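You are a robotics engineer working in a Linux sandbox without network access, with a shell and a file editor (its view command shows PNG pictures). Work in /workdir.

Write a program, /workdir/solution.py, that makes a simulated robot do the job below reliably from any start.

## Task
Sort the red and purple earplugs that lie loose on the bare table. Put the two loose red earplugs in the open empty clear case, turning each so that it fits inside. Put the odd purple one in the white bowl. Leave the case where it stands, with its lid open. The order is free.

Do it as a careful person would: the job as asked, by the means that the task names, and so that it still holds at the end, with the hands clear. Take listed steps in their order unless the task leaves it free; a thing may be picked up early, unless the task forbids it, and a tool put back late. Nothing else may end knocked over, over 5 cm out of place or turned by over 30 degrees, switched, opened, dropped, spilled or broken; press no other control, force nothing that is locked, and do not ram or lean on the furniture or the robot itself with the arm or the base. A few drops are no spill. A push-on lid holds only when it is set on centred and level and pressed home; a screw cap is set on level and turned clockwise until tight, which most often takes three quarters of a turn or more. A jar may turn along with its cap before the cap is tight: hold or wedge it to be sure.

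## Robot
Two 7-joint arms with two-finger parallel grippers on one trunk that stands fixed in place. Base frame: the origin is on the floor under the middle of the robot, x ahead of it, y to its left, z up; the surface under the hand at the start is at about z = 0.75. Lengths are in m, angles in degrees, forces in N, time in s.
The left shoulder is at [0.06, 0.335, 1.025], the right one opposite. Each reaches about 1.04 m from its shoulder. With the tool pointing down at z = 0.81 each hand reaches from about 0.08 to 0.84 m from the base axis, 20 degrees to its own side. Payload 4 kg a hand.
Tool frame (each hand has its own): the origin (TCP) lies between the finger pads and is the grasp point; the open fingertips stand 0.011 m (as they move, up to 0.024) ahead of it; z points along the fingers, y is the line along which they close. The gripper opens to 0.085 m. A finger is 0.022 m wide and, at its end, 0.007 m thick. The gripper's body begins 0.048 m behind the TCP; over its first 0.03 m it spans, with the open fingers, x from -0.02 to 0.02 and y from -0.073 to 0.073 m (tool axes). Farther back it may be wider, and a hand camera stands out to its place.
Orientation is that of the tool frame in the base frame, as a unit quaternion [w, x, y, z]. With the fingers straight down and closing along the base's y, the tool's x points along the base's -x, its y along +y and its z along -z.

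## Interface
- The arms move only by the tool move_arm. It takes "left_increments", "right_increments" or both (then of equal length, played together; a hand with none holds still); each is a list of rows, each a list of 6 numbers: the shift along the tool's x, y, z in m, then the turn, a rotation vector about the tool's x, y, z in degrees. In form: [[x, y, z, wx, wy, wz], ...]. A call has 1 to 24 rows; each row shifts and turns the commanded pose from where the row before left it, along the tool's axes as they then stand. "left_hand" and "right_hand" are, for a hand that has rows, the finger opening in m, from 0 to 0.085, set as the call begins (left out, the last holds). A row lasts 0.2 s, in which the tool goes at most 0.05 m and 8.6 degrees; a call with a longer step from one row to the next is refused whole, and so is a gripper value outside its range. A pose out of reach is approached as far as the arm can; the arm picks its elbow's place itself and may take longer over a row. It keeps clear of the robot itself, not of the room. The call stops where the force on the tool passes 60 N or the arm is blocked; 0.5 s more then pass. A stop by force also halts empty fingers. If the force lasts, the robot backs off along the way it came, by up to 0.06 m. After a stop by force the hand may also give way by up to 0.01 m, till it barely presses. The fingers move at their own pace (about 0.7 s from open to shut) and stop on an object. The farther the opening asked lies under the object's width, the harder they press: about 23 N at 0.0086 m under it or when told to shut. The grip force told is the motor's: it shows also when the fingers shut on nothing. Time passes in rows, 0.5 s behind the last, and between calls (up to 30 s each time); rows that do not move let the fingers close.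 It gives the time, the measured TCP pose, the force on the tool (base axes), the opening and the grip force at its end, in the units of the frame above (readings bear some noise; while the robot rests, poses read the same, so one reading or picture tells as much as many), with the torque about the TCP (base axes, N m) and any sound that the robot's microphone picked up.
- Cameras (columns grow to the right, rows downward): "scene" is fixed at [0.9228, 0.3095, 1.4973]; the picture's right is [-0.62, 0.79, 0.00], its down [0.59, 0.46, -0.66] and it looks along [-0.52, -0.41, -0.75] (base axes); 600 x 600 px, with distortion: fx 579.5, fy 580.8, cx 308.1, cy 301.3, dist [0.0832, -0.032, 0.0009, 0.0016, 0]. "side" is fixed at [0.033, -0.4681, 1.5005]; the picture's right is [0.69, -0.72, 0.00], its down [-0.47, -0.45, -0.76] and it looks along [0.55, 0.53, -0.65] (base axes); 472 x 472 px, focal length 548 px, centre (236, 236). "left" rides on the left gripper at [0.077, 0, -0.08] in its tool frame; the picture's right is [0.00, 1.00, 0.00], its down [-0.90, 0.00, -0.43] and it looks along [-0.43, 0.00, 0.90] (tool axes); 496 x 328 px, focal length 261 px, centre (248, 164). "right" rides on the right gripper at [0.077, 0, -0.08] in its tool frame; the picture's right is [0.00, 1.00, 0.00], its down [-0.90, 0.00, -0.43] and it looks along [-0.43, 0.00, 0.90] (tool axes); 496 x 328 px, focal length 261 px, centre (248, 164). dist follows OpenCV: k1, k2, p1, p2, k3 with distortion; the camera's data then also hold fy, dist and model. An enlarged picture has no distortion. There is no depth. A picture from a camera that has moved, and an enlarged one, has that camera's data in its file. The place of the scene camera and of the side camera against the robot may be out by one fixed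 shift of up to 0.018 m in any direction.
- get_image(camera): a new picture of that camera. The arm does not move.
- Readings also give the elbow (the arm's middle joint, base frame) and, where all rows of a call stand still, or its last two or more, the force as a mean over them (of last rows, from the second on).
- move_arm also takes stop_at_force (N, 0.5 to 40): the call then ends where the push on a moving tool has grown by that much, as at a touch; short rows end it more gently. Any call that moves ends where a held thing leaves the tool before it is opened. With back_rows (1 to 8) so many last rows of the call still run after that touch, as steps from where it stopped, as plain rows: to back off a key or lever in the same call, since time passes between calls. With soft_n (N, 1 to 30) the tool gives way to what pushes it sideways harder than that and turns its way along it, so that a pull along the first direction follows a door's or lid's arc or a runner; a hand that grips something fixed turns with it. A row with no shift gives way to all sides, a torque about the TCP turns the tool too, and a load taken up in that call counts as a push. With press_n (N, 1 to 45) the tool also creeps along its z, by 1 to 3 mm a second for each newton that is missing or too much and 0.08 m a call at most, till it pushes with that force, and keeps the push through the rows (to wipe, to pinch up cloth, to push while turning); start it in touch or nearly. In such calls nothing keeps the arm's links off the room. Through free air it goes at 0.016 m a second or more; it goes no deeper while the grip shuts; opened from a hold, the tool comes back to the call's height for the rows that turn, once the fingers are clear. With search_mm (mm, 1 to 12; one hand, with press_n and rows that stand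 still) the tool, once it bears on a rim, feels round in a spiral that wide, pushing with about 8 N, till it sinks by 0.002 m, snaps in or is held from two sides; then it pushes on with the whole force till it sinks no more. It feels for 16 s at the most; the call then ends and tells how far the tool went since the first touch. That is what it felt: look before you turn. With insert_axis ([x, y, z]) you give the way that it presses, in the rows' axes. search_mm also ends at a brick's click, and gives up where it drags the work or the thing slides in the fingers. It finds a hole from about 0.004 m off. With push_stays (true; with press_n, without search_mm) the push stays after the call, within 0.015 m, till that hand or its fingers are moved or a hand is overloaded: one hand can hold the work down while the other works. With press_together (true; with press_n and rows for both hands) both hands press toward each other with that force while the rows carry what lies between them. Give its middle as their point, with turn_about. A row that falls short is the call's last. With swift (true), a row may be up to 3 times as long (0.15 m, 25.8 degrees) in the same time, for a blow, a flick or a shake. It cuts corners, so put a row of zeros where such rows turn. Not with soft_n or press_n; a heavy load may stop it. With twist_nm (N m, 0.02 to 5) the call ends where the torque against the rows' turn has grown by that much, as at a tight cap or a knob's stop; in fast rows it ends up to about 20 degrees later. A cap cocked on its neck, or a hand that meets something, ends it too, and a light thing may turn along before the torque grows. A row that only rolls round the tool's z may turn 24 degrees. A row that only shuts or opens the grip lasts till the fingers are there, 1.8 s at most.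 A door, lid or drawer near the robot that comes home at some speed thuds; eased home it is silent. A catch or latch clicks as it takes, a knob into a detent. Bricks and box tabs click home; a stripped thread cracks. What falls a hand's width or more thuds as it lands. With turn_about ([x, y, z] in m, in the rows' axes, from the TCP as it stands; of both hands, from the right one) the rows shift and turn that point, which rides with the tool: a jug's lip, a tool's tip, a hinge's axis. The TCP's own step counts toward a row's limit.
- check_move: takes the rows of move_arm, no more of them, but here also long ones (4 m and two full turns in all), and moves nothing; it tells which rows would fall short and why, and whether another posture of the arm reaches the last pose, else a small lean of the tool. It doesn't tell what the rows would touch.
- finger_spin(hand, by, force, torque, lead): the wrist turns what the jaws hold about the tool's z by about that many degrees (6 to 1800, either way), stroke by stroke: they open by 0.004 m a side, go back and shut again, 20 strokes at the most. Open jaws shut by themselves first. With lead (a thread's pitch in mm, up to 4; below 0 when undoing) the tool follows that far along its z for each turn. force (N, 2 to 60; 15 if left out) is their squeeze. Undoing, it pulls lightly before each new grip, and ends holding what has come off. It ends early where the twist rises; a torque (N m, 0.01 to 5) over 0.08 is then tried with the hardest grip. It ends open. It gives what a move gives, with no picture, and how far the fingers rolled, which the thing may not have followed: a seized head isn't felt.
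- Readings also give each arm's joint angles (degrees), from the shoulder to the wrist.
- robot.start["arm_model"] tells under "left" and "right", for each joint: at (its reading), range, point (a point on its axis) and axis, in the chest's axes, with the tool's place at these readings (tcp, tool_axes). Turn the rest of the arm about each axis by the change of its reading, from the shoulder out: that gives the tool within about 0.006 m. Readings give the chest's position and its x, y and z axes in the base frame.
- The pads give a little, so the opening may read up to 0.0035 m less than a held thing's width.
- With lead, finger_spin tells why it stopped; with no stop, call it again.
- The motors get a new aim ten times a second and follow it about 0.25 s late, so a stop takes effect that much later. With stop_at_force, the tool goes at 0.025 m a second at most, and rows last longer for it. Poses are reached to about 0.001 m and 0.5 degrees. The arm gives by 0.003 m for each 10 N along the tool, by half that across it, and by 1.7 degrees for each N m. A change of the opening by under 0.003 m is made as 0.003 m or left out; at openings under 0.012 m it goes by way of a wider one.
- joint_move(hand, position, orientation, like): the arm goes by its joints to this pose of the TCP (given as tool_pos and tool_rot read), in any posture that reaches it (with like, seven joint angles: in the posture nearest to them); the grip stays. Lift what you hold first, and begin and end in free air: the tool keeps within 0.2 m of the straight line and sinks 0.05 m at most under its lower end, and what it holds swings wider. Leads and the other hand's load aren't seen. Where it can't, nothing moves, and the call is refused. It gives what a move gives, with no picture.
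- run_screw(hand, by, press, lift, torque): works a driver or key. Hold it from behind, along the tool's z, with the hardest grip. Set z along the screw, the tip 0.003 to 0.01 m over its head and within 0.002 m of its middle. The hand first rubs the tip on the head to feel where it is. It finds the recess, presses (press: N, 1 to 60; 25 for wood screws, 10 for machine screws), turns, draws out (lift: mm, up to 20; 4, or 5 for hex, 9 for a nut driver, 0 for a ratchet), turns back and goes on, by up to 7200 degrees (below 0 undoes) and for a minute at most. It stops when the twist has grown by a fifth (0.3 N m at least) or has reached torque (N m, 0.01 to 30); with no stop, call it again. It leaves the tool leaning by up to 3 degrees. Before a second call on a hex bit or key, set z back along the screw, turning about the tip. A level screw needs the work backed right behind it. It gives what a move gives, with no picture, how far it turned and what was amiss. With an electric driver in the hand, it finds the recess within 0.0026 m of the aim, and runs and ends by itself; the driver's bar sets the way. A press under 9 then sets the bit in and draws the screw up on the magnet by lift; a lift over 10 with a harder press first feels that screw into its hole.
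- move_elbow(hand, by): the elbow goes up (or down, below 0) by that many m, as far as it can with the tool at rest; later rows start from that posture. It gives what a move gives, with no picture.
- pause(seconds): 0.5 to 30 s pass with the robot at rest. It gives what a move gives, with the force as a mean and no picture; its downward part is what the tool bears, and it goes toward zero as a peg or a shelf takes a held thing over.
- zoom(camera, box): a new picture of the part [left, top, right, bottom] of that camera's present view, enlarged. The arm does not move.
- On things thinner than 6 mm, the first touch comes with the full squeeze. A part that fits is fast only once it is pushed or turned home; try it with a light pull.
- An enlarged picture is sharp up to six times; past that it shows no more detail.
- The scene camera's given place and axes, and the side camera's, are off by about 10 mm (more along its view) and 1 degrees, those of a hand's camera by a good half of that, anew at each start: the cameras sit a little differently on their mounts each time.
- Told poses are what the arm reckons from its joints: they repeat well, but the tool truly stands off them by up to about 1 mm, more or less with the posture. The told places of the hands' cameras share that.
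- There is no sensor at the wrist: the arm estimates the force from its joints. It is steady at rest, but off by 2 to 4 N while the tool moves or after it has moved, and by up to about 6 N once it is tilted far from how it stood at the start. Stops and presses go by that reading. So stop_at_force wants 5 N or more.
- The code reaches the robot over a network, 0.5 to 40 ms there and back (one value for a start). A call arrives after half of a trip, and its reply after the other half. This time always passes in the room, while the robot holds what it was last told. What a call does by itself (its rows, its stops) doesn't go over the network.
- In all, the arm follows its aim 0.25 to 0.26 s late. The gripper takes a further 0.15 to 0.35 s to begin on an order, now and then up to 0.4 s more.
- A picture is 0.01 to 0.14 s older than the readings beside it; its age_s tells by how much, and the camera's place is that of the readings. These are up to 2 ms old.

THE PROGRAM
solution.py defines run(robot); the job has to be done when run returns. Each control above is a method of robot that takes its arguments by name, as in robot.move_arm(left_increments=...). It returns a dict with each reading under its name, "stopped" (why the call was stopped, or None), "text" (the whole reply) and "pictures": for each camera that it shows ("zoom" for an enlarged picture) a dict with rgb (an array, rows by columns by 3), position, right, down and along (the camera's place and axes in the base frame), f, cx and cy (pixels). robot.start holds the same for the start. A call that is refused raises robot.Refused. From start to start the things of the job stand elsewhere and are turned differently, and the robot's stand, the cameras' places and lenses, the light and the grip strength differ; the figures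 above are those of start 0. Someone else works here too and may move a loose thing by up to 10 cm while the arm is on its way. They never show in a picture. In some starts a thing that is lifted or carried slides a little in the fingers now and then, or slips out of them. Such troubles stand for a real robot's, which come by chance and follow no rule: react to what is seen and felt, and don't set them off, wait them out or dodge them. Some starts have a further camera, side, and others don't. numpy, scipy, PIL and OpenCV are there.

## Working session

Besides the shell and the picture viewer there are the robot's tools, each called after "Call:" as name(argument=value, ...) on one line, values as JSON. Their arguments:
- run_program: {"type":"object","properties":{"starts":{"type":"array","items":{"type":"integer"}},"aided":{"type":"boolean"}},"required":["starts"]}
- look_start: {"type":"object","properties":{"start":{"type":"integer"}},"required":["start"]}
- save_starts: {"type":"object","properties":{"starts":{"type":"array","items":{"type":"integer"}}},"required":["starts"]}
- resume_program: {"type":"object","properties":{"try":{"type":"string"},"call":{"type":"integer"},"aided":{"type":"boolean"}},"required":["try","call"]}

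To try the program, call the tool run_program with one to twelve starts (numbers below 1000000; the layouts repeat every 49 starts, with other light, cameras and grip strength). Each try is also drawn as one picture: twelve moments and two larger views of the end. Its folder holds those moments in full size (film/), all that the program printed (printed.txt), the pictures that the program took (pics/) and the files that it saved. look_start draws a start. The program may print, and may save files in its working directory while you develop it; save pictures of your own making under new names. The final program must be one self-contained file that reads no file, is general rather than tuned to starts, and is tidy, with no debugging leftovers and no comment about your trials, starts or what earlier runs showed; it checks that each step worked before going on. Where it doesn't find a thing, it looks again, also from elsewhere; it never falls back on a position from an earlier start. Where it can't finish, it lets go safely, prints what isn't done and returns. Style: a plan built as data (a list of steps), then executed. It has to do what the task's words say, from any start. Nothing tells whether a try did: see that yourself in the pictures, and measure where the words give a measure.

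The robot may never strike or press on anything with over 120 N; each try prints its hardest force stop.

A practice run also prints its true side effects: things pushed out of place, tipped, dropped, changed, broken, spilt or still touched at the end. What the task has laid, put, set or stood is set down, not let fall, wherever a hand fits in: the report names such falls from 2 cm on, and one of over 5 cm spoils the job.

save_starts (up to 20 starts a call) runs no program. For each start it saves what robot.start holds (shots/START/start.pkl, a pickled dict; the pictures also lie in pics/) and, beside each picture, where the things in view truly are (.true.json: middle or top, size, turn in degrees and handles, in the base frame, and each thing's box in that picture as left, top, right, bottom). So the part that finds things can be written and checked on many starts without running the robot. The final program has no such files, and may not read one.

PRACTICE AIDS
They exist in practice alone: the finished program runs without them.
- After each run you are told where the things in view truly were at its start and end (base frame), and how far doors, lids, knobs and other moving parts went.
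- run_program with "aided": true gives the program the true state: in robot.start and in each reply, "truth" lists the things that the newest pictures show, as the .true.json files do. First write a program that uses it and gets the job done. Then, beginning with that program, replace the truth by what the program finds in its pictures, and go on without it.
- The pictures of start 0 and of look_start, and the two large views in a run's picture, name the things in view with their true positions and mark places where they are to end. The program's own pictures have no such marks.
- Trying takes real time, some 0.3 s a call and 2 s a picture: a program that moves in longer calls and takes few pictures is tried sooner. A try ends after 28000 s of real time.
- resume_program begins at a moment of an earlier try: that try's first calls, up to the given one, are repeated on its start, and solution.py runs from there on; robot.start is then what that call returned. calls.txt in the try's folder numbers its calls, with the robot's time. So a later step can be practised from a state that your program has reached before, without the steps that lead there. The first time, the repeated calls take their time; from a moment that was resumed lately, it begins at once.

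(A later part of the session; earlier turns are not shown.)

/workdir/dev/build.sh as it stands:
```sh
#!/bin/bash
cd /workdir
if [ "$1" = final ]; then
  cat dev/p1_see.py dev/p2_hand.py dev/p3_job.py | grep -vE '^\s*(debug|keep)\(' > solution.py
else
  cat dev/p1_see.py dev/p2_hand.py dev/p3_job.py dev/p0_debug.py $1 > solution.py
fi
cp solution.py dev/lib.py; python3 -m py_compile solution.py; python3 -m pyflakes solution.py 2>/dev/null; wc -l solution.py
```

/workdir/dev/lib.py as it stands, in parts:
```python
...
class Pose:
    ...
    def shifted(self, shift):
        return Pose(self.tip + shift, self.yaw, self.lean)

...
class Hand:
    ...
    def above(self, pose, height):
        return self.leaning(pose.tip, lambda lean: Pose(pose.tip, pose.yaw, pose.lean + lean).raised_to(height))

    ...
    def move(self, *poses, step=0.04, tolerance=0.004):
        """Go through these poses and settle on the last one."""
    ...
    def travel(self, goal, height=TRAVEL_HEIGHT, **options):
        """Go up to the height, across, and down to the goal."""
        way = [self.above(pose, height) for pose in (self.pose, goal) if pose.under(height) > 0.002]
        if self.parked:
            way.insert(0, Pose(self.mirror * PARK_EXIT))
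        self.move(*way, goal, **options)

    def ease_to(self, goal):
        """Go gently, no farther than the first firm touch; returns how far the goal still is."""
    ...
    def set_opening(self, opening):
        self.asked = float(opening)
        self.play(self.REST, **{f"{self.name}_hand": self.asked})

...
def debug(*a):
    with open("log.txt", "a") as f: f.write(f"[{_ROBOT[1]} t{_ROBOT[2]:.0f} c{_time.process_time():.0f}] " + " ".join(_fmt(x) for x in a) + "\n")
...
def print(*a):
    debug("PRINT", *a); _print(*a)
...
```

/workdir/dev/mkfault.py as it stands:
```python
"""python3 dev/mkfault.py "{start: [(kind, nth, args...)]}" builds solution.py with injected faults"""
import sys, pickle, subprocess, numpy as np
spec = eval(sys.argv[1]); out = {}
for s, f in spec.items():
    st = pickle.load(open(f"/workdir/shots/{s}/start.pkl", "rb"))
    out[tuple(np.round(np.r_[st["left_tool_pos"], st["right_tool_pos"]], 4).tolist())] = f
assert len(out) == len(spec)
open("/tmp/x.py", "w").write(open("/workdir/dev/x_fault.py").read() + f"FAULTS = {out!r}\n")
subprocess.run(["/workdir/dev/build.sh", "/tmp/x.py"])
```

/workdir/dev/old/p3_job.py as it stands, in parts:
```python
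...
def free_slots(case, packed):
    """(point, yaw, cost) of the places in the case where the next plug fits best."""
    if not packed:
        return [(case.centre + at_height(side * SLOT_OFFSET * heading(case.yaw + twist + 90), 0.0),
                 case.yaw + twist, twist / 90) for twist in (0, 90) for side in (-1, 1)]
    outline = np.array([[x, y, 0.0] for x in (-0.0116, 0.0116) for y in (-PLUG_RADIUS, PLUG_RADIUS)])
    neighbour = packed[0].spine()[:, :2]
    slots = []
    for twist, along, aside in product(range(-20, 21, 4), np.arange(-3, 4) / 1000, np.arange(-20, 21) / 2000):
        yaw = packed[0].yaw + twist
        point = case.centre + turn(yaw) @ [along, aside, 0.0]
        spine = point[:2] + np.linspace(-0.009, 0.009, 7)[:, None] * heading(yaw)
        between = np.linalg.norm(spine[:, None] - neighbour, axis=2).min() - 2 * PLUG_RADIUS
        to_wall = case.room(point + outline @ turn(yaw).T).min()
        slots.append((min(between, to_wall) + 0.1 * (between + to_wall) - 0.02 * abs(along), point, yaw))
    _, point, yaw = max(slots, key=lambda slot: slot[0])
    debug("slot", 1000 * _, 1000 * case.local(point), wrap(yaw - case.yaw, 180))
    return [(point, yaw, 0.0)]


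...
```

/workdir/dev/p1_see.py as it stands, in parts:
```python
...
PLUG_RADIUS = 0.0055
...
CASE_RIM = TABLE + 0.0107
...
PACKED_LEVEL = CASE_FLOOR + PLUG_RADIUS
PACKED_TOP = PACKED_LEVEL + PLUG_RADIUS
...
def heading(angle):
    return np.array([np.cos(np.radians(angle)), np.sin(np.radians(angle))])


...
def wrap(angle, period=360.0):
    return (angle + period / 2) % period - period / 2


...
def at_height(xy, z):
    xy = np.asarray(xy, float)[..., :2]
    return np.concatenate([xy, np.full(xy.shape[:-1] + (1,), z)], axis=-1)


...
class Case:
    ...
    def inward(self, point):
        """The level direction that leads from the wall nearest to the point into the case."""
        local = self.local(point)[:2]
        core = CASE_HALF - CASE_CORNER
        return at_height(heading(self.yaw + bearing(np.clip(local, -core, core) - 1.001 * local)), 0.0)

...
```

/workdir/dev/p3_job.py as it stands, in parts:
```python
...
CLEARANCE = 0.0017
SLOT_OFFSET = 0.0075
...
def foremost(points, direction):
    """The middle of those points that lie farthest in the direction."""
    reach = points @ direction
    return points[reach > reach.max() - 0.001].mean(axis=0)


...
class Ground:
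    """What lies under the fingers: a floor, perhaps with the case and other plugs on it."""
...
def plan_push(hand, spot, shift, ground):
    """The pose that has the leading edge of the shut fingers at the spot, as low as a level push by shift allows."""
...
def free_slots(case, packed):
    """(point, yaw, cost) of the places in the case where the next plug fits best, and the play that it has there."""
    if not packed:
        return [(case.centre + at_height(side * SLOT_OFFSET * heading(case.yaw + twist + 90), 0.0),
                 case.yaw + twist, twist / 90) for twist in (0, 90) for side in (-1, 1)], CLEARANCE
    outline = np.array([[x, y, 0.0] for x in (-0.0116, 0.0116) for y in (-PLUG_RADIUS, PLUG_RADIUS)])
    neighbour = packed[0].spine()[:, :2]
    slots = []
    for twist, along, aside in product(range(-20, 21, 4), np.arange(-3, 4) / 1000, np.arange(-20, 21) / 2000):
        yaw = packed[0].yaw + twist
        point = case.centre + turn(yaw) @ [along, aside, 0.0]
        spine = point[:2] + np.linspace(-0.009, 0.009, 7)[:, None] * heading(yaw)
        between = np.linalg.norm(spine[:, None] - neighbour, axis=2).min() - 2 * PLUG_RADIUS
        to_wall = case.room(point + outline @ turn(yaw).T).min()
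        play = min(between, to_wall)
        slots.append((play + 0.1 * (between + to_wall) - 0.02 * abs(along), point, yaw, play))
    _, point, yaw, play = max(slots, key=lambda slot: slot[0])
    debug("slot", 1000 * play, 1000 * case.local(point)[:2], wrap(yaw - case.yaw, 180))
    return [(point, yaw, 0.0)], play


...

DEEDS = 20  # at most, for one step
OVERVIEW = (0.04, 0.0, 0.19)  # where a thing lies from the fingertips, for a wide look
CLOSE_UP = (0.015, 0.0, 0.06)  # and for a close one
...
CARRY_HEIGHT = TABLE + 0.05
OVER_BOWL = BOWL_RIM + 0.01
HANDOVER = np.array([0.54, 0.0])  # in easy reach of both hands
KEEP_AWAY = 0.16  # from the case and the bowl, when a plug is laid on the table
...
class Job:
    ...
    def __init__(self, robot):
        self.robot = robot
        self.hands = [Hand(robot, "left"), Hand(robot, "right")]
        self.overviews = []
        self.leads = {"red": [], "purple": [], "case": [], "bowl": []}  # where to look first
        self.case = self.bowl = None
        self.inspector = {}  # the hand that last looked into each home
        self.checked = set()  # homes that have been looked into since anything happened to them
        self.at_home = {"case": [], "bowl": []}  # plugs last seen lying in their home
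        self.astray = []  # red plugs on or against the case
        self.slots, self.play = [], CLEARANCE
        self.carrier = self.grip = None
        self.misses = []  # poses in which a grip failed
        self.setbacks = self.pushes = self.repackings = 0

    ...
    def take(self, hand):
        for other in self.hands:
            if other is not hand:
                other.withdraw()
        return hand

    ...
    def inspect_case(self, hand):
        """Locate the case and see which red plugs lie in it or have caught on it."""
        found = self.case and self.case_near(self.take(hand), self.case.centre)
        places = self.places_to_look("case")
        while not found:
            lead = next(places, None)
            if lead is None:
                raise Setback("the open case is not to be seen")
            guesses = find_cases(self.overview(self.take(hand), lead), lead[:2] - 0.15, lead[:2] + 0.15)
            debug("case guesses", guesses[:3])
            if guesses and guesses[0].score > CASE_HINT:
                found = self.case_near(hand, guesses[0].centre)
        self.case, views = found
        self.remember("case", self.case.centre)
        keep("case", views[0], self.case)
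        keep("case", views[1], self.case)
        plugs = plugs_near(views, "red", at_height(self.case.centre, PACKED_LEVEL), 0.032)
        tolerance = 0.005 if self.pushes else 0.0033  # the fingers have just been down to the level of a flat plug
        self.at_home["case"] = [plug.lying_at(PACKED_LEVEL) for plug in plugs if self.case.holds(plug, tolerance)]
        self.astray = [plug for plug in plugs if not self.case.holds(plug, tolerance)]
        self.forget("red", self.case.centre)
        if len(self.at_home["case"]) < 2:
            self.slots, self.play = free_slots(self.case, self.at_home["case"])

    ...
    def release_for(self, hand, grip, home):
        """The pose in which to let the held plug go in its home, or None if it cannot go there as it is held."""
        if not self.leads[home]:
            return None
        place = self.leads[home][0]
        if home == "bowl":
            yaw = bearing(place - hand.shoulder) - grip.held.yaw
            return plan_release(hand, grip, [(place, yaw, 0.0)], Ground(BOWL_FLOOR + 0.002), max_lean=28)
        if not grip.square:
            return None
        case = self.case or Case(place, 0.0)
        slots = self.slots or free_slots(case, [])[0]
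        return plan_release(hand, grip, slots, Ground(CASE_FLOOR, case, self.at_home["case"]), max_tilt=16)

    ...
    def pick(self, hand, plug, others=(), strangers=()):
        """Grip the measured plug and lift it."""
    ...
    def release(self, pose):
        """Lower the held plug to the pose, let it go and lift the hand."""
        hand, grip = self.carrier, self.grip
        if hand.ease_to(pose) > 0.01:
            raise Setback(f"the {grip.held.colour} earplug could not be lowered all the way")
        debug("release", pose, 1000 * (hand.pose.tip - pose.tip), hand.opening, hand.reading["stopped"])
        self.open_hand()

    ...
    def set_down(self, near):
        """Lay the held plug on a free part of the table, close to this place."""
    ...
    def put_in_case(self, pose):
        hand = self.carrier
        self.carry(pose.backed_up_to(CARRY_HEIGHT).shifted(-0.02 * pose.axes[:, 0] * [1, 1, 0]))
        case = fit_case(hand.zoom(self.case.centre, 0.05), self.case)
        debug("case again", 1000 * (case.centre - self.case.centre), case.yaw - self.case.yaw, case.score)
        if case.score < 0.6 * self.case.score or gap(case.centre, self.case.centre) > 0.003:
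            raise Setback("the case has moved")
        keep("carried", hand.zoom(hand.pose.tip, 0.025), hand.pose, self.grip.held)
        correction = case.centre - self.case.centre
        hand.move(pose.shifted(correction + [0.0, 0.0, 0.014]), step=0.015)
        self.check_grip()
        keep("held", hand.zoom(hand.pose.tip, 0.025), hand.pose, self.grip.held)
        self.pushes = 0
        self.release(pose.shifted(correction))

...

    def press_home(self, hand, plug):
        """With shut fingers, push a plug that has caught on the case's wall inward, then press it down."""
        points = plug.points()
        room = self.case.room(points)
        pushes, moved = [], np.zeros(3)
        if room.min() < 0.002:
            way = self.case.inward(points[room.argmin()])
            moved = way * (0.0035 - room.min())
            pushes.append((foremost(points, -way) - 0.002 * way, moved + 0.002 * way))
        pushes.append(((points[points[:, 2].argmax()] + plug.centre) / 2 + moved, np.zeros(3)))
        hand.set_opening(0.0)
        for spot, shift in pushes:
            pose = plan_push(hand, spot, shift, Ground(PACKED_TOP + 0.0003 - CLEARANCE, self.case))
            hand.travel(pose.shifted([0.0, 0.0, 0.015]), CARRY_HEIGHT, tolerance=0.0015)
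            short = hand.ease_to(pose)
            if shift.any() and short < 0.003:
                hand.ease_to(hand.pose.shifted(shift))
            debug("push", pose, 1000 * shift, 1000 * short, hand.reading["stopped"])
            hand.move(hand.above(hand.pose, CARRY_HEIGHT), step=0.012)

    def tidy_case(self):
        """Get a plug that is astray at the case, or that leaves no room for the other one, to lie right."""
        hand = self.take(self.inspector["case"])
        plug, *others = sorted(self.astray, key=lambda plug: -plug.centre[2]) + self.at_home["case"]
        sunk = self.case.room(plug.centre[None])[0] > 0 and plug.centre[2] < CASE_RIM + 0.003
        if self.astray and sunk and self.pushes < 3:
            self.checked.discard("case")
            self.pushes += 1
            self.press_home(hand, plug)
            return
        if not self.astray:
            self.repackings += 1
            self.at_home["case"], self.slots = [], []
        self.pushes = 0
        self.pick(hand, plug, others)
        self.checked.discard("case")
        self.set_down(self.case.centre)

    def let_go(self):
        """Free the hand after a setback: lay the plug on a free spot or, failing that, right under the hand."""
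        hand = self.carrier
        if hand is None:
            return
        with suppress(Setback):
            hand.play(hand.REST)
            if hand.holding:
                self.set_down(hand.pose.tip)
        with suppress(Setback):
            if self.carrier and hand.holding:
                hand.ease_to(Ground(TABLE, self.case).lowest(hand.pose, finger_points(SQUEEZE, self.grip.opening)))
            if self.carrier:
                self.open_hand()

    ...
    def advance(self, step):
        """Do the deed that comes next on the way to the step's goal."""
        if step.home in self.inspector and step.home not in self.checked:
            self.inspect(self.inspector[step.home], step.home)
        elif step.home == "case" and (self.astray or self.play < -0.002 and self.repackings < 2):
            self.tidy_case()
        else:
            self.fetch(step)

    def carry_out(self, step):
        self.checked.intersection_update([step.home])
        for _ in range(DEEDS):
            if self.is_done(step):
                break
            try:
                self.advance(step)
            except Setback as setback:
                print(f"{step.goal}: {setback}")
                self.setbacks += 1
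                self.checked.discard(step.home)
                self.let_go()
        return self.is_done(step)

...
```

```bash
cd /workdir && python3 - <<'EOF'
p='dev/p3_job.py'; s=open(p).read()
a=s.index('    def press_home(self, hand, plug):'); b=s.index('    def let_go(self):')
s=s[:a]+'''    def push(self, hand, spot, shift, level):
        """Lower the shut fingers at the spot, down to the level at most, and move them by the shift."""
        self.checked.discard("case")
        pose = plan_push(hand, spot, shift, Ground(level - CLEARANCE, self.case))
        hand.set_opening(0.0)
        hand.travel(pose.shifted([0.0, 0.0, 0.015]), CARRY_HEIGHT, tolerance=0.0015)
        short = hand.ease_to(pose)
        if shift.any() and short < 0.004:
            hand.ease_to(hand.pose.shifted(shift))
        debug("push", pose, 1000 * shift, 1000 * short, hand.reading["stopped"])
        hand.move(hand.above(hand.pose, CARRY_HEIGHT), step=0.012)

    def press_home(self, hand, plug):
        """Push a plug that has caught on the case's wall inward, then press it down."""
        self.presses += 1
        points = plug.points()
        room = self.case.room(points)
        way = self.case.inward(points[room.argmin()])
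        moved = np.zeros(3)
        if room.min() < 0.002:
            moved = way * (0.0035 - room.min())
            self.push(hand, foremost(points, -way) - STANDOFF * way, moved + STANDOFF * way, PRESS_LEVEL)
        self.push(hand, (points[points[:, 2].argmax()] + plug.centre) / 2 + moved, np.zeros(3), PRESS_LEVEL)

    def make_room(self, hand):
        """Push the packed plug up to a wall, so that the other one fits beside it."""
        self.shoves += 1
        plug = self.at_home["case"][0]
        skew = wrap(self.case.yaw - plug.yaw, 90)
        way = at_height(heading(plug.yaw + skew + 90), 0.0)
        way *= np.copysign(1.0, (plug.centre - self.case.centre) @ way)
        spot = plug.centre - way * (PLUG_RADIUS / heading(skew)[0] + STANDOFF)
        self.push(hand, spot, way * (SLOT_OFFSET - PLUG_RADIUS - (spot - self.case.centre) @ way), PACKED_LEVEL)

    def tidy_case(self, hand):
        """Get a plug that is astray at the case to lie right or, where pressing is of no use, take it off again."""
        plug, *others = sorted(self.astray, key=lambda plug: -plug.centre[2]) + self.at_home["case"]
        sunk = self.case.room(plug.centre[None])[0] > 0 and plug.centre[2] < CASE_RIM + 0.003
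        if sunk and self.presses < PUSHES:
            self.press_home(hand, plug)
        else:
            self.presses = 0
            self.pick(hand, plug, others)
            self.checked.discard("case")
            self.set_down(self.case.centre)

'''+s[b:]
s=s.replace("self.setbacks = self.pushes = self.repackings = 0","self.setbacks = self.presses = self.shoves = 0")
s=s.replace("        self.pushes = 0\n        self.release(pose.shifted(correction))","        self.presses = self.shoves = 0\n        self.release(pose.shifted(correction))")
s=s.replace("tolerance = 0.005 if self.pushes else 0.0033  # the fingers have just been down to the level of a flat plug","tolerance = 0.0052 if self.presses else 0.004  # a press has just been down to the level of a flat plug")
s=s.replace('''        elif step.home == "case" and (self.astray or self.play < -0.002 and self.repackings < 2):
            self.tidy_case()
''','''        elif step.home == "case" and self.astray:
            self.tidy_case(self.take(self.inspector["case"]))
        elif step.home == "case" and self.play < 0 and self.shoves < PUSHES:
            self.make_room(self.take(self.inspector["case"]))
''')
s=s.replace("DEEDS = 20  # at most, for one step\n","DEEDS = 24  # at most, for one step\nPUSHES = 3  # at most, of one kind in a row\n")
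s=s.replace("HANDOVER = np.array","PRESS_LEVEL = PACKED_TOP + 0.0003\nSTANDOFF = 0.002  # between the fingers and a plug, before a push\nHANDOVER = np.array")
s=s.replace('''            except Setback as setback:
                print(f"{step.goal}: {setback}")''','''            except (Setback, ValueError, cv2.error) as setback:  # the latter two: a picture with nothing to fit
                print(f"{step.goal}: {setback}")''')
open(p,'w').write(s)
EOF
grep -n "pushes\|repack" dev/p3_job.py
python3 dev/mkfault.py "{17:[('bias',1,0,-7,40,1)], 12:[('bias',1,0,-7.5,0,1)], 14:[('bias',1,0,-7,-25,1)], 19:[('bias',1,2,-7,45,1)], 23:[('bias',1,0,-7,-35,1)], 25:[('bias',1,0,-6,15,1)]}"
```

```text
3:# ---------------------------------------------------------------- planning grips, releases and pushes
1427 solution.py
```

Call:
run_program(starts=[17,12,14,19,23,25], aided=true)

```text
start 17: the program ran to its end; ended at 342 s after 168 calls; force stops 0; side effects: none; picture: runs/016_start17/film.png
truly, at the start (base frame, m): earplug middle [0.861, -0.061, 0.755], turned -28.0 degrees; spare case middle [0.477, 0.059, 0.755], turned 162.0 degrees; earplug middle [0.509, 0.117, 0.755], turned 80.0 degrees; earplug middle [0.476, 0.189, 0.755], turned 165.0 degrees; bowl middle [0.477, -0.091, 0.773], turned 19.0 degrees; case lid middle [0.466, 0.025, 0.767], turned to 145.3 degrees (shut 0.0, open 170.0); case lid middle [0.696, -0.15, 0.784], turned to -0.0 degrees (shut 0.0, open 170.0); case lid middle [0.694, -0.113, 0.784], turned to -0.0 degrees (shut 0.0, open 170.0); earplug middle [0.689, -0.152, 0.775], turned -79.0 degrees; sorting tray middle [0.58, 0.28, 0.761], turned -88.0 degrees; earplug middle [0.694, -0.119, 0.775], turned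 3.0 degrees; earplug middle [0.693, -0.106, 0.775], turned -177.0 degrees; earplug case middle [0.696, -0.15, 0.773], turned -172.0 degrees; earplug case middle [0.694, -0.113, 0.773], turned -90.0 degrees; earplug middle [0.702, -0.148, 0.775], turned 101.0 degrees; case lid middle [0.695, -0.146, 0.766], turned to -0.0 degrees (shut 0.0, open 170.0)
truly, at the end (base frame, m): earplug middle [0.456, 0.063, 0.758], turned -71.0 degrees; spare case middle [0.45, 0.062, 0.755], turned 159.0 degrees; earplug middle [0.444, 0.062, 0.757], turned 111.0 degrees; earplug middle [0.48, -0.09, 0.762], turned 134.0 degrees; bowl middle [0.477, -0.091, 0.773], turned 19.0 degrees; jar lid middle [0.63, -0.45, 0.859], turned 180.0 degrees; spare zip bag middle [0.577, 0.553, 0.751]; knobbed jar middle [0.63, -0.45, 0.8], turned 180.0 degrees; sorting tray middle [0.58, 0.28, 0.761], turned -88.0 degrees; kitchen scale tare button middle [0.729, 0.495, 0.769], slid to -0.0 (shut 0.0, open 0.002)
truly, parts that move: case lid turns from 0 (shut) to 170 (open) degrees: 145.3 at the start, 145.3 to 145.4 on the way, 145.4 at the end; case lid turns from 0 (shut) to 170 (open) degrees: -0 at the start, -0 to -0 on the way, -0 at the end; case lid turns from 0 (shut) to 170 (open) degrees: -0 at the start, -0 to -0 on the way, -0 at the end; case lid turns from 0 (shut) to 170 (open) degrees: -0 at the start, -0 to -0 on the way, -0 at the end; kitchen scale tare button slides from 0 (shut) to 2 (open) mm: -0 at the start, -0 to -0 on the way, -0 at the end; case lid turns from 0 (shut) to 170 (open) degrees: 145.3 at the start, 145.3 to 146.2 on the way, 146.2 at the end; case lid turns from 0 (shut) to 170 (open) degrees: -0 at the start, -0 to -0 on the way, -0 at the end;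 case lid turns from 0 (shut) to 170 (open) degrees: 145.4 at the start, 145.4 to 145.4 on the way, 145.4 at the end
done: the purple earplug in the white bowl
done: the first red earplug in the case
done: the second red earplug in the case
done: the purple earplug still in the white bowl

start 12: the program ran to its end; ended at 244 s after 129 calls; force stops 0; side effects: none; picture: runs/016_start12/film.png
truly, at the start (base frame, m): earplug middle [0.775, -0.038, 0.755], turned 161.0 degrees; spare case middle [0.677, -0.053, 0.755], turned 11.0 degrees; earplug middle [0.682, 0.184, 0.755], turned 29.0 degrees; earplug middle [0.71, 0.102, 0.755], turned -107.0 degrees; bowl middle [0.531, 0.031, 0.773], turned 25.0 degrees; sorting tray middle [0.58, 0.23, 0.761], turned -88.0 degrees; spare zip bag middle [0.577, 0.503, 0.751]; earplug middle [0.755, 0.241, 0.76]; earplug middle [0.766, 0.286, 0.76]; earplug middle [0.764, 0.195, 0.76]; case lid middle [0.694, -0.163, 0.784], turned to -0.0 degrees (shut 0.0, open 170.0); case lid middle [0.695, -0.2, 0.784], turned to -0.0 degrees (shut 0.0, open 170.0); earplug middle [0.689, -0.202, 0.775], turned -79.0 degrees; kitchen scale tare button middle [0.729, 0.445, 0.769], slid to -0.0 (shut 0.0, open 0.002); earplug middle [0.694, -0.17, 0.775], turned 3.0 degrees; earplug middle [0.693, -0.156, 0.775], turned -177.0 degrees
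truly, at the end (base frame, m): earplug middle [0.671, -0.055, 0.757], turned 104.0 degrees; spare case middle [0.679, -0.053, 0.755], turned 11.0 degrees; earplug middle [0.681, -0.05, 0.757], turned -77.0 degrees; earplug middle [0.531, 0.029, 0.762], turned 146.0 degrees; bowl middle [0.531, 0.031, 0.773], turned 25.0 degrees; jar lid middle [0.63, -0.5, 0.859], turned 180.0 degrees; spare zip bag middle [0.577, 0.503, 0.751]; knobbed jar middle [0.63, -0.5, 0.8], turned 180.0 degrees; sorting tray middle [0.58, 0.23, 0.761], turned -88.0 degrees
truly, parts that move: case lid turns from 0 (shut) to 170 (open) degrees: -0 at the start, -0 to -0 on the way, -0 at the end; case lid turns from 0 (shut) to 170 (open) degrees: -0 at the start, -0 to -0 on the way, -0 at the end; kitchen scale tare button slides from 0 (shut) to 2 (open) mm: -0 at the start, -0 to -0 on the way, -0 at the end; case lid turns from 0 (shut) to 170 (open) degrees: -0 at the start, -0 to -0 on the way, -0 at the end; case lid turns from 0 (shut) to 170 (open) degrees: 145.3 at the start, 145.3 to 145.4 on the way, 145.4 at the end; case lid turns from 0 (shut) to 170 (open) degrees: 145.3 at the start, 145.3 to 145.3 on the way, 145.3 at the end; case lid turns from 0 (shut) to 170 (open) degrees: -0 at the start, -0 to -0 on the way, -0 at the end; case lid turns from 0 (shut) to 170 (open) degrees: -0 at the start, -0 to -0 on the way, -0 at the end
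done: the purple earplug in the white bowl
done: the first red earplug in the case
done: the second red earplug in the case
done: the purple earplug still in the white bowl

start 14: the program ran to its end; ended at 344 s after 173 calls; force stops 0; side effects: none; picture: runs/016_start14/film.png
truly, at the start (base frame, m): earplug middle [0.679, -0.057, 0.755], turned -169.0 degrees; spare case middle [0.594, 0.015, 0.755], turned -159.0 degrees; earplug middle [0.678, 0.251, 0.755], turned -51.0 degrees; earplug middle [0.528, 0.124, 0.755], turned -27.0 degrees; bowl middle [0.549, -0.09, 0.773], turned -82.0 degrees; sorting tray middle [0.58, 0.28, 0.761], turned -88.0 degrees; earplug middle [0.755, 0.291, 0.76]; earplug middle [0.764, 0.245, 0.76]; case lid middle [0.607, -0.018, 0.767], turned to 145.3 degrees (shut 0.0, open 170.0); case lid middle [0.695, -0.15, 0.784], turned to -0.0 degrees (shut 0.0, open 170.0); earplug middle [0.766, 0.336, 0.76]; earplug middle [0.689, -0.152, 0.775], turned -79.0 degrees; case lid middle [0.694, -0.113, 0.784], turned to -0.0 degrees (shut 0.0, open 170.0); sorting tray middle [0.78, 0.28, 0.761], turned -93.0 degrees; earplug middle [0.694, -0.12, 0.775], turned 3.0 degrees; earplug case middle [0.695, -0.15, 0.773], turned -172.0 degrees
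truly, at the end (base frame, m): earplug middle [0.574, 0.004, 0.757], turned 96.0 degrees; spare case middle [0.578, 0.007, 0.755], turned -148.0 degrees; earplug middle [0.585, 0.013, 0.757], turned -63.0 degrees; earplug middle [0.548, -0.089, 0.762], turned -40.0 degrees; bowl middle [0.549, -0.09, 0.773], turned -82.0 degrees; jar lid middle [0.63, -0.45, 0.859], turned 180.0 degrees; spare zip bag middle [0.577, 0.553, 0.751]; knobbed jar middle [0.63, -0.45, 0.8], turned 180.0 degrees; sorting tray middle [0.58, 0.28, 0.761], turned -88.0 degrees
truly, parts that move: case lid turns from 0 (shut) to 170 (open) degrees: 145.3 at the start, 145.3 to 145.4 on the way, 145.4 at the end; case lid turns from 0 (shut) to 170 (open) degrees: -0 at the start, -0 to -0 on the way, -0 at the end; case lid turns from 0 (shut) to 170 (open) degrees: -0 at the start, -0 to -0 on the way, -0 at the end; case lid turns from 0 (shut) to 170 (open) degrees: -0 at the start, -0 to -0 on the way, -0 at the end; case lid turns from 0 (shut) to 170 (open) degrees: 145.3 at the start, 145.3 to 145.7 on the way, 145.7 at the end; case lid turns from 0 (shut) to 170 (open) degrees: -0 at the start, -0 to -0 on the way, -0 at the end; case lid turns from 0 (shut) to 170 (open) degrees: -0 at the start, -0 to -0 on the way, -0 at the end; case lid turns from 0 (shut) to 170 (open) degrees: -0 at the start, -0 to -0 on the way, -0 at the end
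done: the purple earplug in the white bowl
done: the first red earplug in the case
done: the second red earplug in the case
done: the purple earplug still in the white bowl

start 19: the program ran to its end; ended at 349 s after 168 calls; force stops 0; side effects: none; picture: runs/016_start19/film.png
truly, at the start (base frame, m): earplug middle [0.775, -0.005, 0.755], turned -51.0 degrees; spare case middle [0.601, 0.04, 0.755], turned 84.0 degrees; earplug middle [0.539, 0.121, 0.755], turned 114.0 degrees; earplug middle [0.733, 0.151, 0.755], turned 170.0 degrees; bowl middle [0.535, -0.109, 0.773], turned -123.0 degrees; sorting tray middle [0.58, 0.28, 0.761], turned -88.0 degrees; case lid middle [0.566, 0.044, 0.767], turned to 145.3 degrees (shut 0.0, open 170.0); jar lid middle [0.63, -0.45, 0.859], turned 180.0 degrees; case lid middle [0.696, -0.15, 0.784], turned to -0.0 degrees (shut 0.0, open 170.0); earplug middle [0.689, -0.152, 0.775], turned -79.0 degrees; case lid middle [0.697, -0.187, 0.766], turned to -0.0 degrees (shut 0.0, open 170.0); earplug case middle [0.696, -0.15, 0.773], turned -172.0 degrees; case lid middle [0.694, -0.113, 0.784], turned to -0.0 degrees (shut 0.0, open 170.0); earplug middle [0.702, -0.148, 0.775], turned 101.0 degrees; earplug middle [0.691, -0.189, 0.758], turned -80.0 degrees; earplug middle [0.694, -0.119, 0.775], turned 3.0 degrees
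truly, at the end (base frame, m): earplug middle [0.605, 0.022, 0.757], turned 43.0 degrees; spare case middle [0.608, 0.018, 0.755], turned 78.0 degrees; earplug middle [0.611, 0.013, 0.757], turned -138.0 degrees; earplug middle [0.536, -0.11, 0.762], turned 137.0 degrees; bowl middle [0.535, -0.109, 0.773], turned -123.0 degrees; jar lid middle [0.63, -0.45, 0.859], turned 180.0 degrees; knobbed jar middle [0.63, -0.45, 0.8], turned 180.0 degrees; sorting tray middle [0.58, 0.28, 0.761], turned -88.0 degrees
truly, parts that move: case lid turns from 0 (shut) to 170 (open) degrees: 145.3 at the start, 145.3 to 145.3 on the way, 145.3 at the end; case lid turns from 0 (shut) to 170 (open) degrees: -0 at the start, -0 to -0 on the way, -0 at the end; case lid turns from 0 (shut) to 170 (open) degrees: -0 at the start, -0 to -0 on the way, -0 at the end; case lid turns from 0 (shut) to 170 (open) degrees: -0 at the start, -0 to -0 on the way, -0 at the end; case lid turns from 0 (shut) to 170 (open) degrees: -0 at the start, -0 to -0 on the way, -0 at the end; kitchen scale tare button slides from 0 (shut) to 2 (open) mm: -0 at the start, -0 to -0 on the way, -0 at the end; case lid turns from 0 (shut) to 170 (open) degrees: 145.3 at the start, 145.3 to 146.2 on the way, 146.2 at the end; case lid turns from 0 (shut) to 170 (open) degrees: -0 at the start, -0 to -0 on the way, -0 at the end
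done: the purple earplug in the white bowl
done: the first red earplug in the case
done: the second red earplug in the case
done: the purple earplug still in the white bowl

start 23: the program ran to its end; ended at 379 s after 190 calls; force stops 0; side effects: none; picture: runs/016_start23/film.png
truly, at the start (base frame, m): earplug middle [0.706, -0.081, 0.755], turned -46.0 degrees; spare case middle [0.768, 0.033, 0.755], turned 22.0 degrees; earplug middle [0.519, 0.092, 0.755], turned -21.0 degrees; earplug middle [0.58, 0.072, 0.755], turned 59.0 degrees; bowl middle [0.542, -0.17, 0.773], turned -124.0 degrees; sorting tray middle [0.58, 0.23, 0.761], turned -88.0 degrees; case lid middle [0.695, -0.2, 0.784], turned to -0.0 degrees (shut 0.0, open 170.0); case lid middle [0.694, -0.163, 0.784], turned to -0.0 degrees (shut 0.0, open 170.0); earplug middle [0.689, -0.202, 0.775], turned -79.0 degrees; earplug middle [0.694, -0.17, 0.775], turned 3.0 degrees; earplug middle [0.693, -0.156, 0.775], turned -177.0 degrees; earplug case middle [0.695, -0.2, 0.773], turned -172.0 degrees; earplug case middle [0.694, -0.163, 0.773], turned -90.0 degrees; earplug middle [0.702, -0.199, 0.775], turned 101.0 degrees; case lid middle [0.695, -0.196, 0.766], turned to -0.0 degrees (shut 0.0, open 170.0); jar lid middle [0.63, -0.5, 0.859], turned 180.0 degrees
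truly, at the end (base frame, m): earplug middle [0.763, 0.033, 0.757], turned -75.0 degrees; spare case middle [0.771, 0.034, 0.755], turned 23.0 degrees; earplug middle [0.775, 0.037, 0.757], turned -96.0 degrees; earplug middle [0.541, -0.169, 0.762], turned -46.0 degrees; bowl middle [0.542, -0.17, 0.773], turned -124.0 degrees; spare zip bag middle [0.577, 0.503, 0.751]; sorting tray middle [0.58, 0.23, 0.761], turned -88.0 degrees; kitchen scale tare button middle [0.729, 0.445, 0.769], slid to -0.0 (shut 0.0, open 0.002)
truly, parts that move: case lid turns from 0 (shut) to 170 (open) degrees: -0 at the start, -0 to -0 on the way, -0 at the end; case lid turns from 0 (shut) to 170 (open) degrees: -0 at the start, -0 to -0 on the way, -0 at the end; case lid turns from 0 (shut) to 170 (open) degrees: -0 at the start, -0 to -0 on the way, -0 at the end; kitchen scale tare button slides from 0 (shut) to 2 (open) mm: -0 at the start, -0 to -0 on the way, -0 at the end; case lid turns from 0 (shut) to 170 (open) degrees: 145.3 at the start, 145.3 to 145.3 on the way, 145.3 at the end; case lid turns from 0 (shut) to 170 (open) degrees: -0 at the start, -0 to -0 on the way, -0 at the end; case lid turns from 0 (shut) to 170 (open) degrees: 145.3 at the start, 145.3 to 145.3 on the way, 145.3 at the end; case lid turns from 0 (shut) to 170 (open) degrees: -0 at the start, -0 to -0 on the way, -0 at the end
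the second red earplug in the case: the left hand was stopped: stopped in row 6 (left hand): the held thing left the tool; the commanded pose is now the measured one
done: the purple earplug in the white bowl
done: the first red earplug in the case
done: the second red earplug in the case
done: the purple earplug still in the white bowl

start 25: the program ran to its end; ended at 223 s after 118 calls; force stops 0; side effects: none; picture: runs/016_start25/film.png
truly, at the start (base frame, m): earplug middle [0.541, 0.036, 0.755], turned -25.0 degrees; spare case middle [0.702, -0.023, 0.755], turned 152.0 degrees; earplug middle [0.71, 0.101, 0.755], turned 62.0 degrees; earplug middle [0.776, 0.092, 0.755], turned 95.0 degrees; bowl middle [0.534, -0.167, 0.773], turned 144.0 degrees; case lid middle [0.696, -0.2, 0.784], turned to -0.0 degrees (shut 0.0, open 170.0); earplug middle [0.689, -0.202, 0.775], turned -79.0 degrees; case lid middle [0.694, -0.163, 0.784], turned to -0.0 degrees (shut 0.0, open 170.0); earplug case middle [0.696, -0.2, 0.773], turned -172.0 degrees; earplug middle [0.702, -0.198, 0.775], turned 101.0 degrees; case lid middle [0.697, -0.237, 0.766], turned to -0.0 degrees (shut 0.0, open 170.0); earplug middle [0.694, -0.169, 0.775], turned 3.0 degrees; earplug middle [0.691, -0.239, 0.758], turned -80.0 degrees; case lid middle [0.695, -0.196, 0.766], turned to -0.0 degrees (shut 0.0, open 170.0); jar lid middle [0.63, -0.5, 0.859], turned 180.0 degrees; earplug middle [0.693, -0.156, 0.775], turned -177.0 degrees
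truly, at the end (base frame, m): earplug middle [0.698, -0.024, 0.758], turned 72.0 degrees; spare case middle [0.702, -0.023, 0.755], turned 152.0 degrees; earplug middle [0.711, -0.027, 0.757], turned 61.0 degrees; earplug middle [0.535, -0.168, 0.762], turned 133.0 degrees; bowl middle [0.534, -0.167, 0.773], turned 144.0 degrees; jar lid middle [0.63, -0.5, 0.859], turned 180.0 degrees; spare zip bag middle [0.577, 0.503, 0.751]; knobbed jar middle [0.63, -0.5, 0.8], turned 180.0 degrees; sorting tray middle [0.58, 0.23, 0.761], turned -88.0 degrees
truly, parts that move: case lid turns from 0 (shut) to 170 (open) degrees: -0 at the start, -0 to -0 on the way, -0 at the end; case lid turns from 0 (shut) to 170 (open) degrees: -0 at the start, -0 to -0 on the way, -0 at the end; case lid turns from 0 (shut) to 170 (open) degrees: -0 at the start, -0 to -0 on the way, -0 at the end; case lid turns from 0 (shut) to 170 (open) degrees: -0 at the start, -0 to -0 on the way, -0 at the end; case lid turns from 0 (shut) to 170 (open) degrees: 145.3 at the start, 145.3 to 145.4 on the way, 145.4 at the end; case lid turns from 0 (shut) to 170 (open) degrees: 145.3 at the start, 145.3 to 145.4 on the way, 145.4 at the end; case lid turns from 0 (shut) to 170 (open) degrees: -0 at the start, -0 to -0 on the way, -0 at the end; case lid turns from 0 (shut) to 170 (open) degrees: -0 at the start, -0 to -0 on the way, -0 at the end
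done: the purple earplug in the white bowl
done: the first red earplug in the case
done: the second red earplug in the case
done: the purple earplug still in the white bowl
```

```bash
cd /workdir; cat > dev/flog.sh <<'EOF'
#!/bin/bash
# dev/flog.sh RUN starts... : the log from the first fault on, shortened
r=$1; shift
for s in "$@"; do echo == $s; awk '/FAULT \[/{f=1} f' /workdir/runs/${r}_start$s/log.txt | grep -E "TRUTH|push|slot|release|PRINT the|\] grip|FAULT" | sed -E 's/doubt [0-9.]+//g; s/earplug/p/g; s/spare c/C/; s/, 0, \[0\.7[0-9]*, 0\.76[0-9]*\]//; s/stopped in row.*/STOP/; s/ t[0-9]+ c[0-9]+//; s/  +/ /g' | cut -c1-190; done
EOF
chmod +x dev/flog.sh; dev/flog.sh 016 17 14 19 23 25 12
```

```text
== 17
[75] FAULT [bias, 1, 0, -7, 40, 1]
[78] release Pose([476.4 59.7 763.4] yaw 112 lean [0. 0.]) [-1.06 0.29 0. ] 0.0087 None
[85] slot -1.664 [-4.26 6.18] 34.57
[85] TRUTH case [[C, [477, 59, 755], 162], [p, [476, 57, 757], 109, 1, [0.752, 0.763]]]
[91] push Pose([492.2 52.3 763.5] yaw -18 lean [ 34. -11.]) [-9.28 3.05 0. ] 1.736 None
[96] slot -1.688 [-4.66 5.88] 38.39
[96] TRUTH case [[C, [467, 63, 755], 162], [p, [466, 61, 757], 109, 1, [0.752, 0.763]]]
[102] push Pose([483.2 56. 764. ] yaw -18 lean [ 34. -11.]) [-9.53 3.16 0. ] 0.8007 None
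[107] slot -1.626 [-4.56 5.96] 37.4
[107] TRUTH case [[C, [458, 66, 755], 162], [p, [456, 65, 757], 109, 1, [0.752, 0.763]]]
[113] push Pose([473.3 59.4 763.5] yaw -18 lean [ 34. -11.]) [-9.33 2.99 0. ] 1.503 None
[118] slot -1.172 [-3.95 5.17] 37.37
[118] TRUTH case [[C, [449, 64, 755], 160], [p, [446, 63, 757], 108, 1, [0.752, 0.763]]]
[127] grip Grip(Pose([860.8 -61.3 757.7] yaw -27 lean [ 29. -15.]) open 0.022 held Plug(r [-1.2 0. 1.8] yaw 0 pitch 33 ) sq True cost 8.6) plug Plug(r [860.8 -61.3 755.5] yaw -27 pitch 0 )
[142] release Pose([454.7 66. 770.2] yaw -73 lean [ 10. -32.]) [-0.108 0.62 -0.066] 0.0092 None
[148] slot -0.8194 [-3.92 5.18] 37.13
[148] TRUTH case [[p, [456, 66, 760], -70, 28, [0.749, 0.771]], [C, [449, 64, 755], 160], [p, [446, 63, 757], 108, 3, [0.751, 0.763]]]
[154] push Pose([459.3 86.8 762.8] yaw -20 lean [0. 0.]) [-1.99 -5.35 0. ] 0.3919 None
[159] push Pose([453. 66.2 762.8] yaw -20 lean [0. 0.]) [0. 0. 0.] 0.3831 None
[164] TRUTH case [[p, [456, 63, 758], -71, 13, [0.751, 0.765]], [C, [450, 62, 755], 159], [p, [444, 62, 757], 111, 1, [0.752, 0.763]]]
== 14
[91] FAULT [bias, 1, 0, -7, -25, 1]
[94] release Pose([595.3 10.8 763.4] yaw -94 lean [0. 0.]) [-0.312 0.46 -0.7 ] 0.0096 None
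[100] slot -1.962 [4.43 9.19] -14.41
[100] TRUTH case [[p, [594, 13, 757], 86, 1, [0.752, 0.763]], [C, [594, 15, 755], -159]]
[106] push Pose([610.4 19.6 762.8] yaw 21 lean [30. 11.]) [-8.83 -3.34 0. ] 0.36 None
[111] slot -0.4643 [1.62 8.34] -11
[111] TRUTH case [[p, [584, 10, 757], 81, 1, [0.752, 0.763]], [C, [588, 12, 755], -159]]
[117] push Pose([601.2 16.5 761.5] yaw 21 lean [22. 9.]) [-5.45 -2.08 0. ] 0.3597 None
[122] slot -0.1237 [1.51 8.36] -10.24
[122] TRUTH case [[p, [579, 7, 757], 89, 1, [0.752, 0.763]], [C, [583, 10, 755], -153]]
[128] push Pose([595.3 15.8 761.5] yaw 27 lean [21. 11.]) [-4.88 -2.46 0. ] 0.8977 None
[133] slot 0.2502 [0. 8.56] -6.73
[133] TRUTH case [[p, [574, 4, 757], 96, 1, [0.752, 0.763]], [C, [578, 7, 755], -148]]
[144] grip Grip(Pose([677.9 250.3 751.7] yaw -51 lean [0. 0.]) open 0.022 held Plug(r [ 0. 0. -3.8] yaw 0 pitch 0 ) sq True cost 2.1) plug Plug(r [677.9 250.3 755.5] yaw -51 pitch 0 )
[159] release Pose([585.7 11.3 764.2] yaw -65 lean [0. 0.]) [ 0.316 -0.637 0.3 ] 0.0092 None
[167] TRUTH case [[p, [574, 4, 757], 96, 1, [0.752, 0.763]], [C, [578, 7, 755], -148], [p, [585, 13, 757], -63, 1, [0.752, 0.763]]]
== 19
[75] FAULT [bias, 1, 2, -7, 45, 1]
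[78] release Pose([600. 40.6 763.4] yaw 39 lean [0. 0.]) [-0.473 -0.029 0. ] 0.0096 None
[84] slot -1.541 [ 4.83 -5.06] 43.69
[84] TRUTH case [[C, [601, 40, 755], 84], [p, [603, 38, 757], -142, 45, [0.749, 0.765]]]
[90] push Pose([605.1 53.7 762.4] yaw -6 lean [ 3. 28.]) [ -1.06 -10.06 0. ] 1.254 None
[95] slot -1.398 [ 4.82 -5.08] 43.49
[95] TRUTH case [[C, [600, 29, 755], 84], [p, [602, 26, 757], -141, 45, [0.749, 0.765]]]
[101] push Pose([604.1 44.9 763.5] yaw 84 lean [ 4. 36.]) [-0.99 -9.61 0. ] 2.903 None
[107] slot -0.9401 [ 4.66 -4.53] 45.82
[107] TRUTH case [[C, [603, 18, 755], 77], [p, [606, 15, 757], -146, 45, [0.749, 0.765]]]
[113] push Pose([589.9 18.3 763. ] yaw 77 lean [-16. 4.]) [ 8.75 -1.98 0. ] 0.1678 None
[118] slot -0.7784 [ 4.44 -4.04] 47.69
[118] TRUTH case [[C, [608, 18, 755], 78], [p, [611, 14, 757], -144, 45, [0.749, 0.765]]]
[127] grip Grip(Pose([775.4 -5.9 754.5] yaw -50 lean [ 10. -11.]) open 0.022 held Plug(r [ 0.2 0. -0.9] yaw 0 pitch 15 ) sq True cost 6.1) plug Plug(r [775.4 -5.9 755.5] yaw -50 pitch 0 )
[142] release Pose([605.1 22.2 769.6] yaw 35 lean [12. 9.]) [-0.262 0.117 0.301] 0.0081 None
[148] slot -0.3493 [ 4.33 -3.39] 52
[148] TRUTH case [[p, [606, 22, 759], 42, 16, [0.75, 0.768]], [C, [608, 18, 755], 78], [p, [611, 13, 757], -139, 46, [0.749, 0.765]]]
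[154] push Pose([585. 11.6 771.9] yaw 78 lean [-28. -14.]) [ 4.14 -0.9 0. ] 0.5916 None
[159] push Pose([604.7 18.4 762.8] yaw -12 lean [0. 0.]) [0. 0. 0.] 0.4282 None
[164] TRUTH case [[p, [605, 22, 757], 43, 1, [0.752, 0.763]], [C, [608, 18, 755], 78], [p, [611, 13, 757], -138, 45, [0.749, 0.765]]]
== 23
[75] FAULT [bias, 1, 0, -7, -35, 1]
[78] release Pose([768.7 33.3 765.4] yaw -103 lean [11. 5.]) [-0.493 -0.629 -0.161] 0.0093 None
[84] slot -0.9761 [3.89 8.9 ] -11.73
[84] TRUTH case [[C, [768, 33, 755], 22], [p, [771, 36, 757], -100, 1, [0.752, 0.763]]]
[90] push Pose([755.1 24. 764.8] yaw 22 lean [ 0. -22.]) [6.52 2.68 0. ] 0.949 None
[95] slot -0.9993 [3.92 8.88] -11.95
[95] TRUTH case [[C, [768, 33, 755], 22], [p, [771, 36, 757], -100, 1, [0.752, 0.763]]]
[101] push Pose([755.2 24. 764.8] yaw 22 lean [ 0. -22.]) [6.55 2.67 0. ] 0.3215 None
[106] slot -0.5818 [2.75 8.63] -11.36
[106] TRUTH case [[C, [770, 33, 755], 22], [p, [773, 37, 757], -98, 1, [0.752, 0.763]]]
[112] push Pose([757.6 24.8 764.8] yaw 23 lean [ 0. -22.]) [5.75 2.41 0. ] 0.3932 None
[117] slot -0.3962 [2.58 8.68] -10.19
[117] TRUTH case [[C, [771, 34, 755], 23], [p, [775, 37, 757], -96, 1, [0.752, 0.763]]]
[126] grip Grip(Pose([706.8 -80.8 753.4] yaw -47 lean [ 6. -7.]) open 0.022 held Plug(r [ 0.3 0. -2.1] yaw 0 pitch 9 ) sq True cost 4.3) plug Plug(r [706.8 -80.8 755.5] yaw -47 pitch 0 )
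[133] PRINT the second red p in the case: the left hand was stopped: STOP
[140] slot -0.3282 [2.5 8.7] -9.697
[140] TRUTH case [[C, [771, 34, 755], 23], [p, [775, 37, 757], -96, 1, [0.752, 0.763]]]
[149] grip Grip(Pose([703.7 -79.4 753.4] yaw -50 lean [ 6. -7.]) open 0.022 held Plug(r [ 0.3 -0. -2.1] yaw 0 pitch 9 ) sq True cost 4.4) plug Plug(r [703.7 -79.4 755.5] yaw -50 pitch 0 )
[164] release Pose([763.3 33.1 765.1] yaw -77 lean [ 8. -7.]) [-0.028 0.513 -0.375] 0.008 None
[170] slot -0.3495 [2.49 8.71] -9.599
[170] TRUTH case [[p, [763, 33, 757], -75, 45, [0.749, 0.765]], [C, [771, 34, 755], 23], [p, [775, 37, 757], -96, 1, [0.752, 0.763]]]
[176] push Pose([763.1 55.3 775.6] yaw 23 lean [23. 27.]) [ 1.88 -4.34 0. ] 0.6746 None
[181] push Pose([765.6 31.2 764.3] yaw 23 lean [ 5. -11.]) [0. 0. 0.] 0.4374 None
[186] TRUTH case [[p, [763, 33, 757], -75, 45, [0.749, 0.765]], [C, [771, 34, 755], 23], [p, [775, 37, 757], -96, 1, [0.752, 0.763]]]
== 25
[75] FAULT [bias, 1, 0, -6, 15, 1]
[78] release Pose([700.9 -21.9 763.9] yaw 77 lean [ 3. -1.]) [-0.249 -0.839 0.644] 0.0084 None
[84] slot 0.143 [-1.45 9.44] 2.723
[84] TRUTH case [[p, [699, -24, 758], 73, 16, [0.751, 0.765]], [C, [702, -23, 755], 152]]
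[93] grip Grip(Pose([710. 100.9 751.7] yaw 62 lean [0. 0.]) open 0.022 held Plug(r [ 0. 0. -3.8] yaw 0 pitch 0 ) sq True cost 2.1) plug Plug(r [710. 100.9 755.5] yaw 62 pitch 0 )
[108] release Pose([711.7 -26.3 765.8] yaw 64 lean [ 5. -3.]) [0.28 0.133 0.102] 0.0088 None
[114] TRUTH case [[p, [698, -24, 758], 72, 23, [0.75, 0.765]], [C, [702, -23, 755], 152], [p, [711, -27, 757], 61, 1, [0.752, 0.763]]]
== 12
[75] FAULT [bias, 1, 0, -7.5, 0, 1]
[78] release Pose([677. -53.1 763.9] yaw -79 lean [3. 1.]) [0.395 0.927 0.934] 0.0096 None
[84] slot -0.2217 [-0.25 10. ] 1.451
[84] TRUTH case [[C, [677, -53, 755], 11], [p, [678, -51, 757], -77, 1, [0.752, 0.763]]]
[90] push Pose([661.2 -59.7 764.8] yaw 11 lean [-12. -23.]) [8.13 1.63 0. ] 0.4974 None
[95] slot 0.6221 [-0.33 8.99] 2.105
[95] TRUTH case [[C, [679, -53, 755], 11], [p, [681, -50, 757], -77, 1, [0.752, 0.763]]]
[104] grip Grip(Pose([778.6 -39.6 755.1] yaw -19 lean [17. -6.]) open 0.022 held Plug(r [-3.7 -0. -1.6] yaw -180 pitch -18 ) sq True cost 6.7) plug Plug(r [774.8 -38.3 755.5] yaw 161 pitch 0
[119] release Pose([671.7 -58.7 767.6] yaw -76 lean [ 4. -17.]) [0.036 0.216 0.046] 0.0081 None
[125] TRUTH case [[p, [671, -55, 757], 104, 1, [0.752, 0.763]], [C, [679, -53, 755], 11], [p, [681, -50, 757], -77, 1, [0.752, 0.763]]]
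```

```bash
cd /workdir && python3 - <<'EOF'
p='dev/p3_job.py'; s=open(p).read()
a=s.index('    def make_room(self, hand):'); b=s.index('    def tidy_case(self, hand):')
s=s[:a]+s[b:]
s=s.replace('''        elif step.home == "case" and self.play < 0 and self.shoves < PUSHES:
            self.make_room(self.take(self.inspector["case"]))
''','')
s=s.replace("self.setbacks = self.presses = self.shoves = 0","self.setbacks = self.presses = 0").replace("self.presses = self.shoves = 0","self.presses = 0")
s=s.replace("PUSHES = 3  # at most, of one kind in a row","PRESSES = 3  # at most, before a plug is taken off the case again").replace("< PUSHES","< PRESSES")
s=s.replace("self.slots, self.play = [], CLEARANCE","self.slots = []")
s=s.replace("self.slots, self.play = free_slots(","self.slots = free_slots(").replace("free_slots(case, [])[0]","free_slots(case, [])")
s=s.replace('''fits best, and the play that it has there."""''','''fits best."""''')
s=s.replace("for side in (-1, 1)], CLEARANCE\n","for side in (-1, 1)]\n")
s=s.replace('''        play = min(between, to_wall)
        slots.append((play + 0.1 * (between + to_wall) - 0.02 * abs(along), point, yaw, play))
    _, point, yaw, play = max(slots, key=lambda slot: slot[0])
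    debug("slot", 1000 * play,''','''        slots.append((min(between, to_wall) + 0.1 * (between + to_wall) - 0.02 * abs(along), point, yaw))
    _, point, yaw = max(slots, key=lambda slot: slot[0])
    debug("slot", 1000 * _,''')
s=s.replace("return [(point, yaw, 0.0)], play","return [(point, yaw, 0.0)]")
s=s.replace("def push(self, hand, spot, shift, level):\n        \"\"\"Lower the shut fingers at the spot, down to the level at most, and move them by the shift.\"\"\"","def push(self, hand, spot, shift):\n        \"\"\"Lower the shut fingers at the spot, at most to the top of a plug that lies flat, and move them by the shift.\"\"\"")
s=s.replace("Ground(level - CLEARANCE, self.case)","Ground(PRESS_LEVEL - CLEARANCE, self.case)").replace(", PRESS_LEVEL)",")")
s=s.replace("plug.centre[2] < CASE_RIM + 0.003\n","plug.centre[2] < CASE_RIM + PLUG_RADIUS - 0.0005\n")
open(p,'w').write(s)
EOF
grep -n "play\b" dev/p3_job.py | grep -v "hand.play"; 
python3 dev/mkfault.py "{17:[('bias',1,0,-7,40,1)], 14:[('bias',1,0,-7,-25,1)], 19:[('bias',1,2,-7,45,1)], 28:[('bias',1,0,-7.5,-40,1)], 16:[('bias',1,0,-7.5,25,1)]}"
```

```text
67:    """(cost, yaw from the plug's axis, pitch, roll, play) of the ways to take a plug, the plainest first."""
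70:    return sorted((cost + abs(pitch) / 10 + (roll / 4) ** 2 + 4 * tight, skew + side, pitch, roll, play)
71:                  for (skew, cost), side, pitch, roll, (tight, play)
78:    for base_cost, twist, pitch, roll, play in grip_choices():
88:        fingers = finger_points(SQUEEZE, width + play)
96:            body = pose.world(gripper_points(width + play))
102:                best = Grip(pose, 2 * PLUG_RADIUS if square else width, width + play, held, square, cost)
1414 solution.py
```

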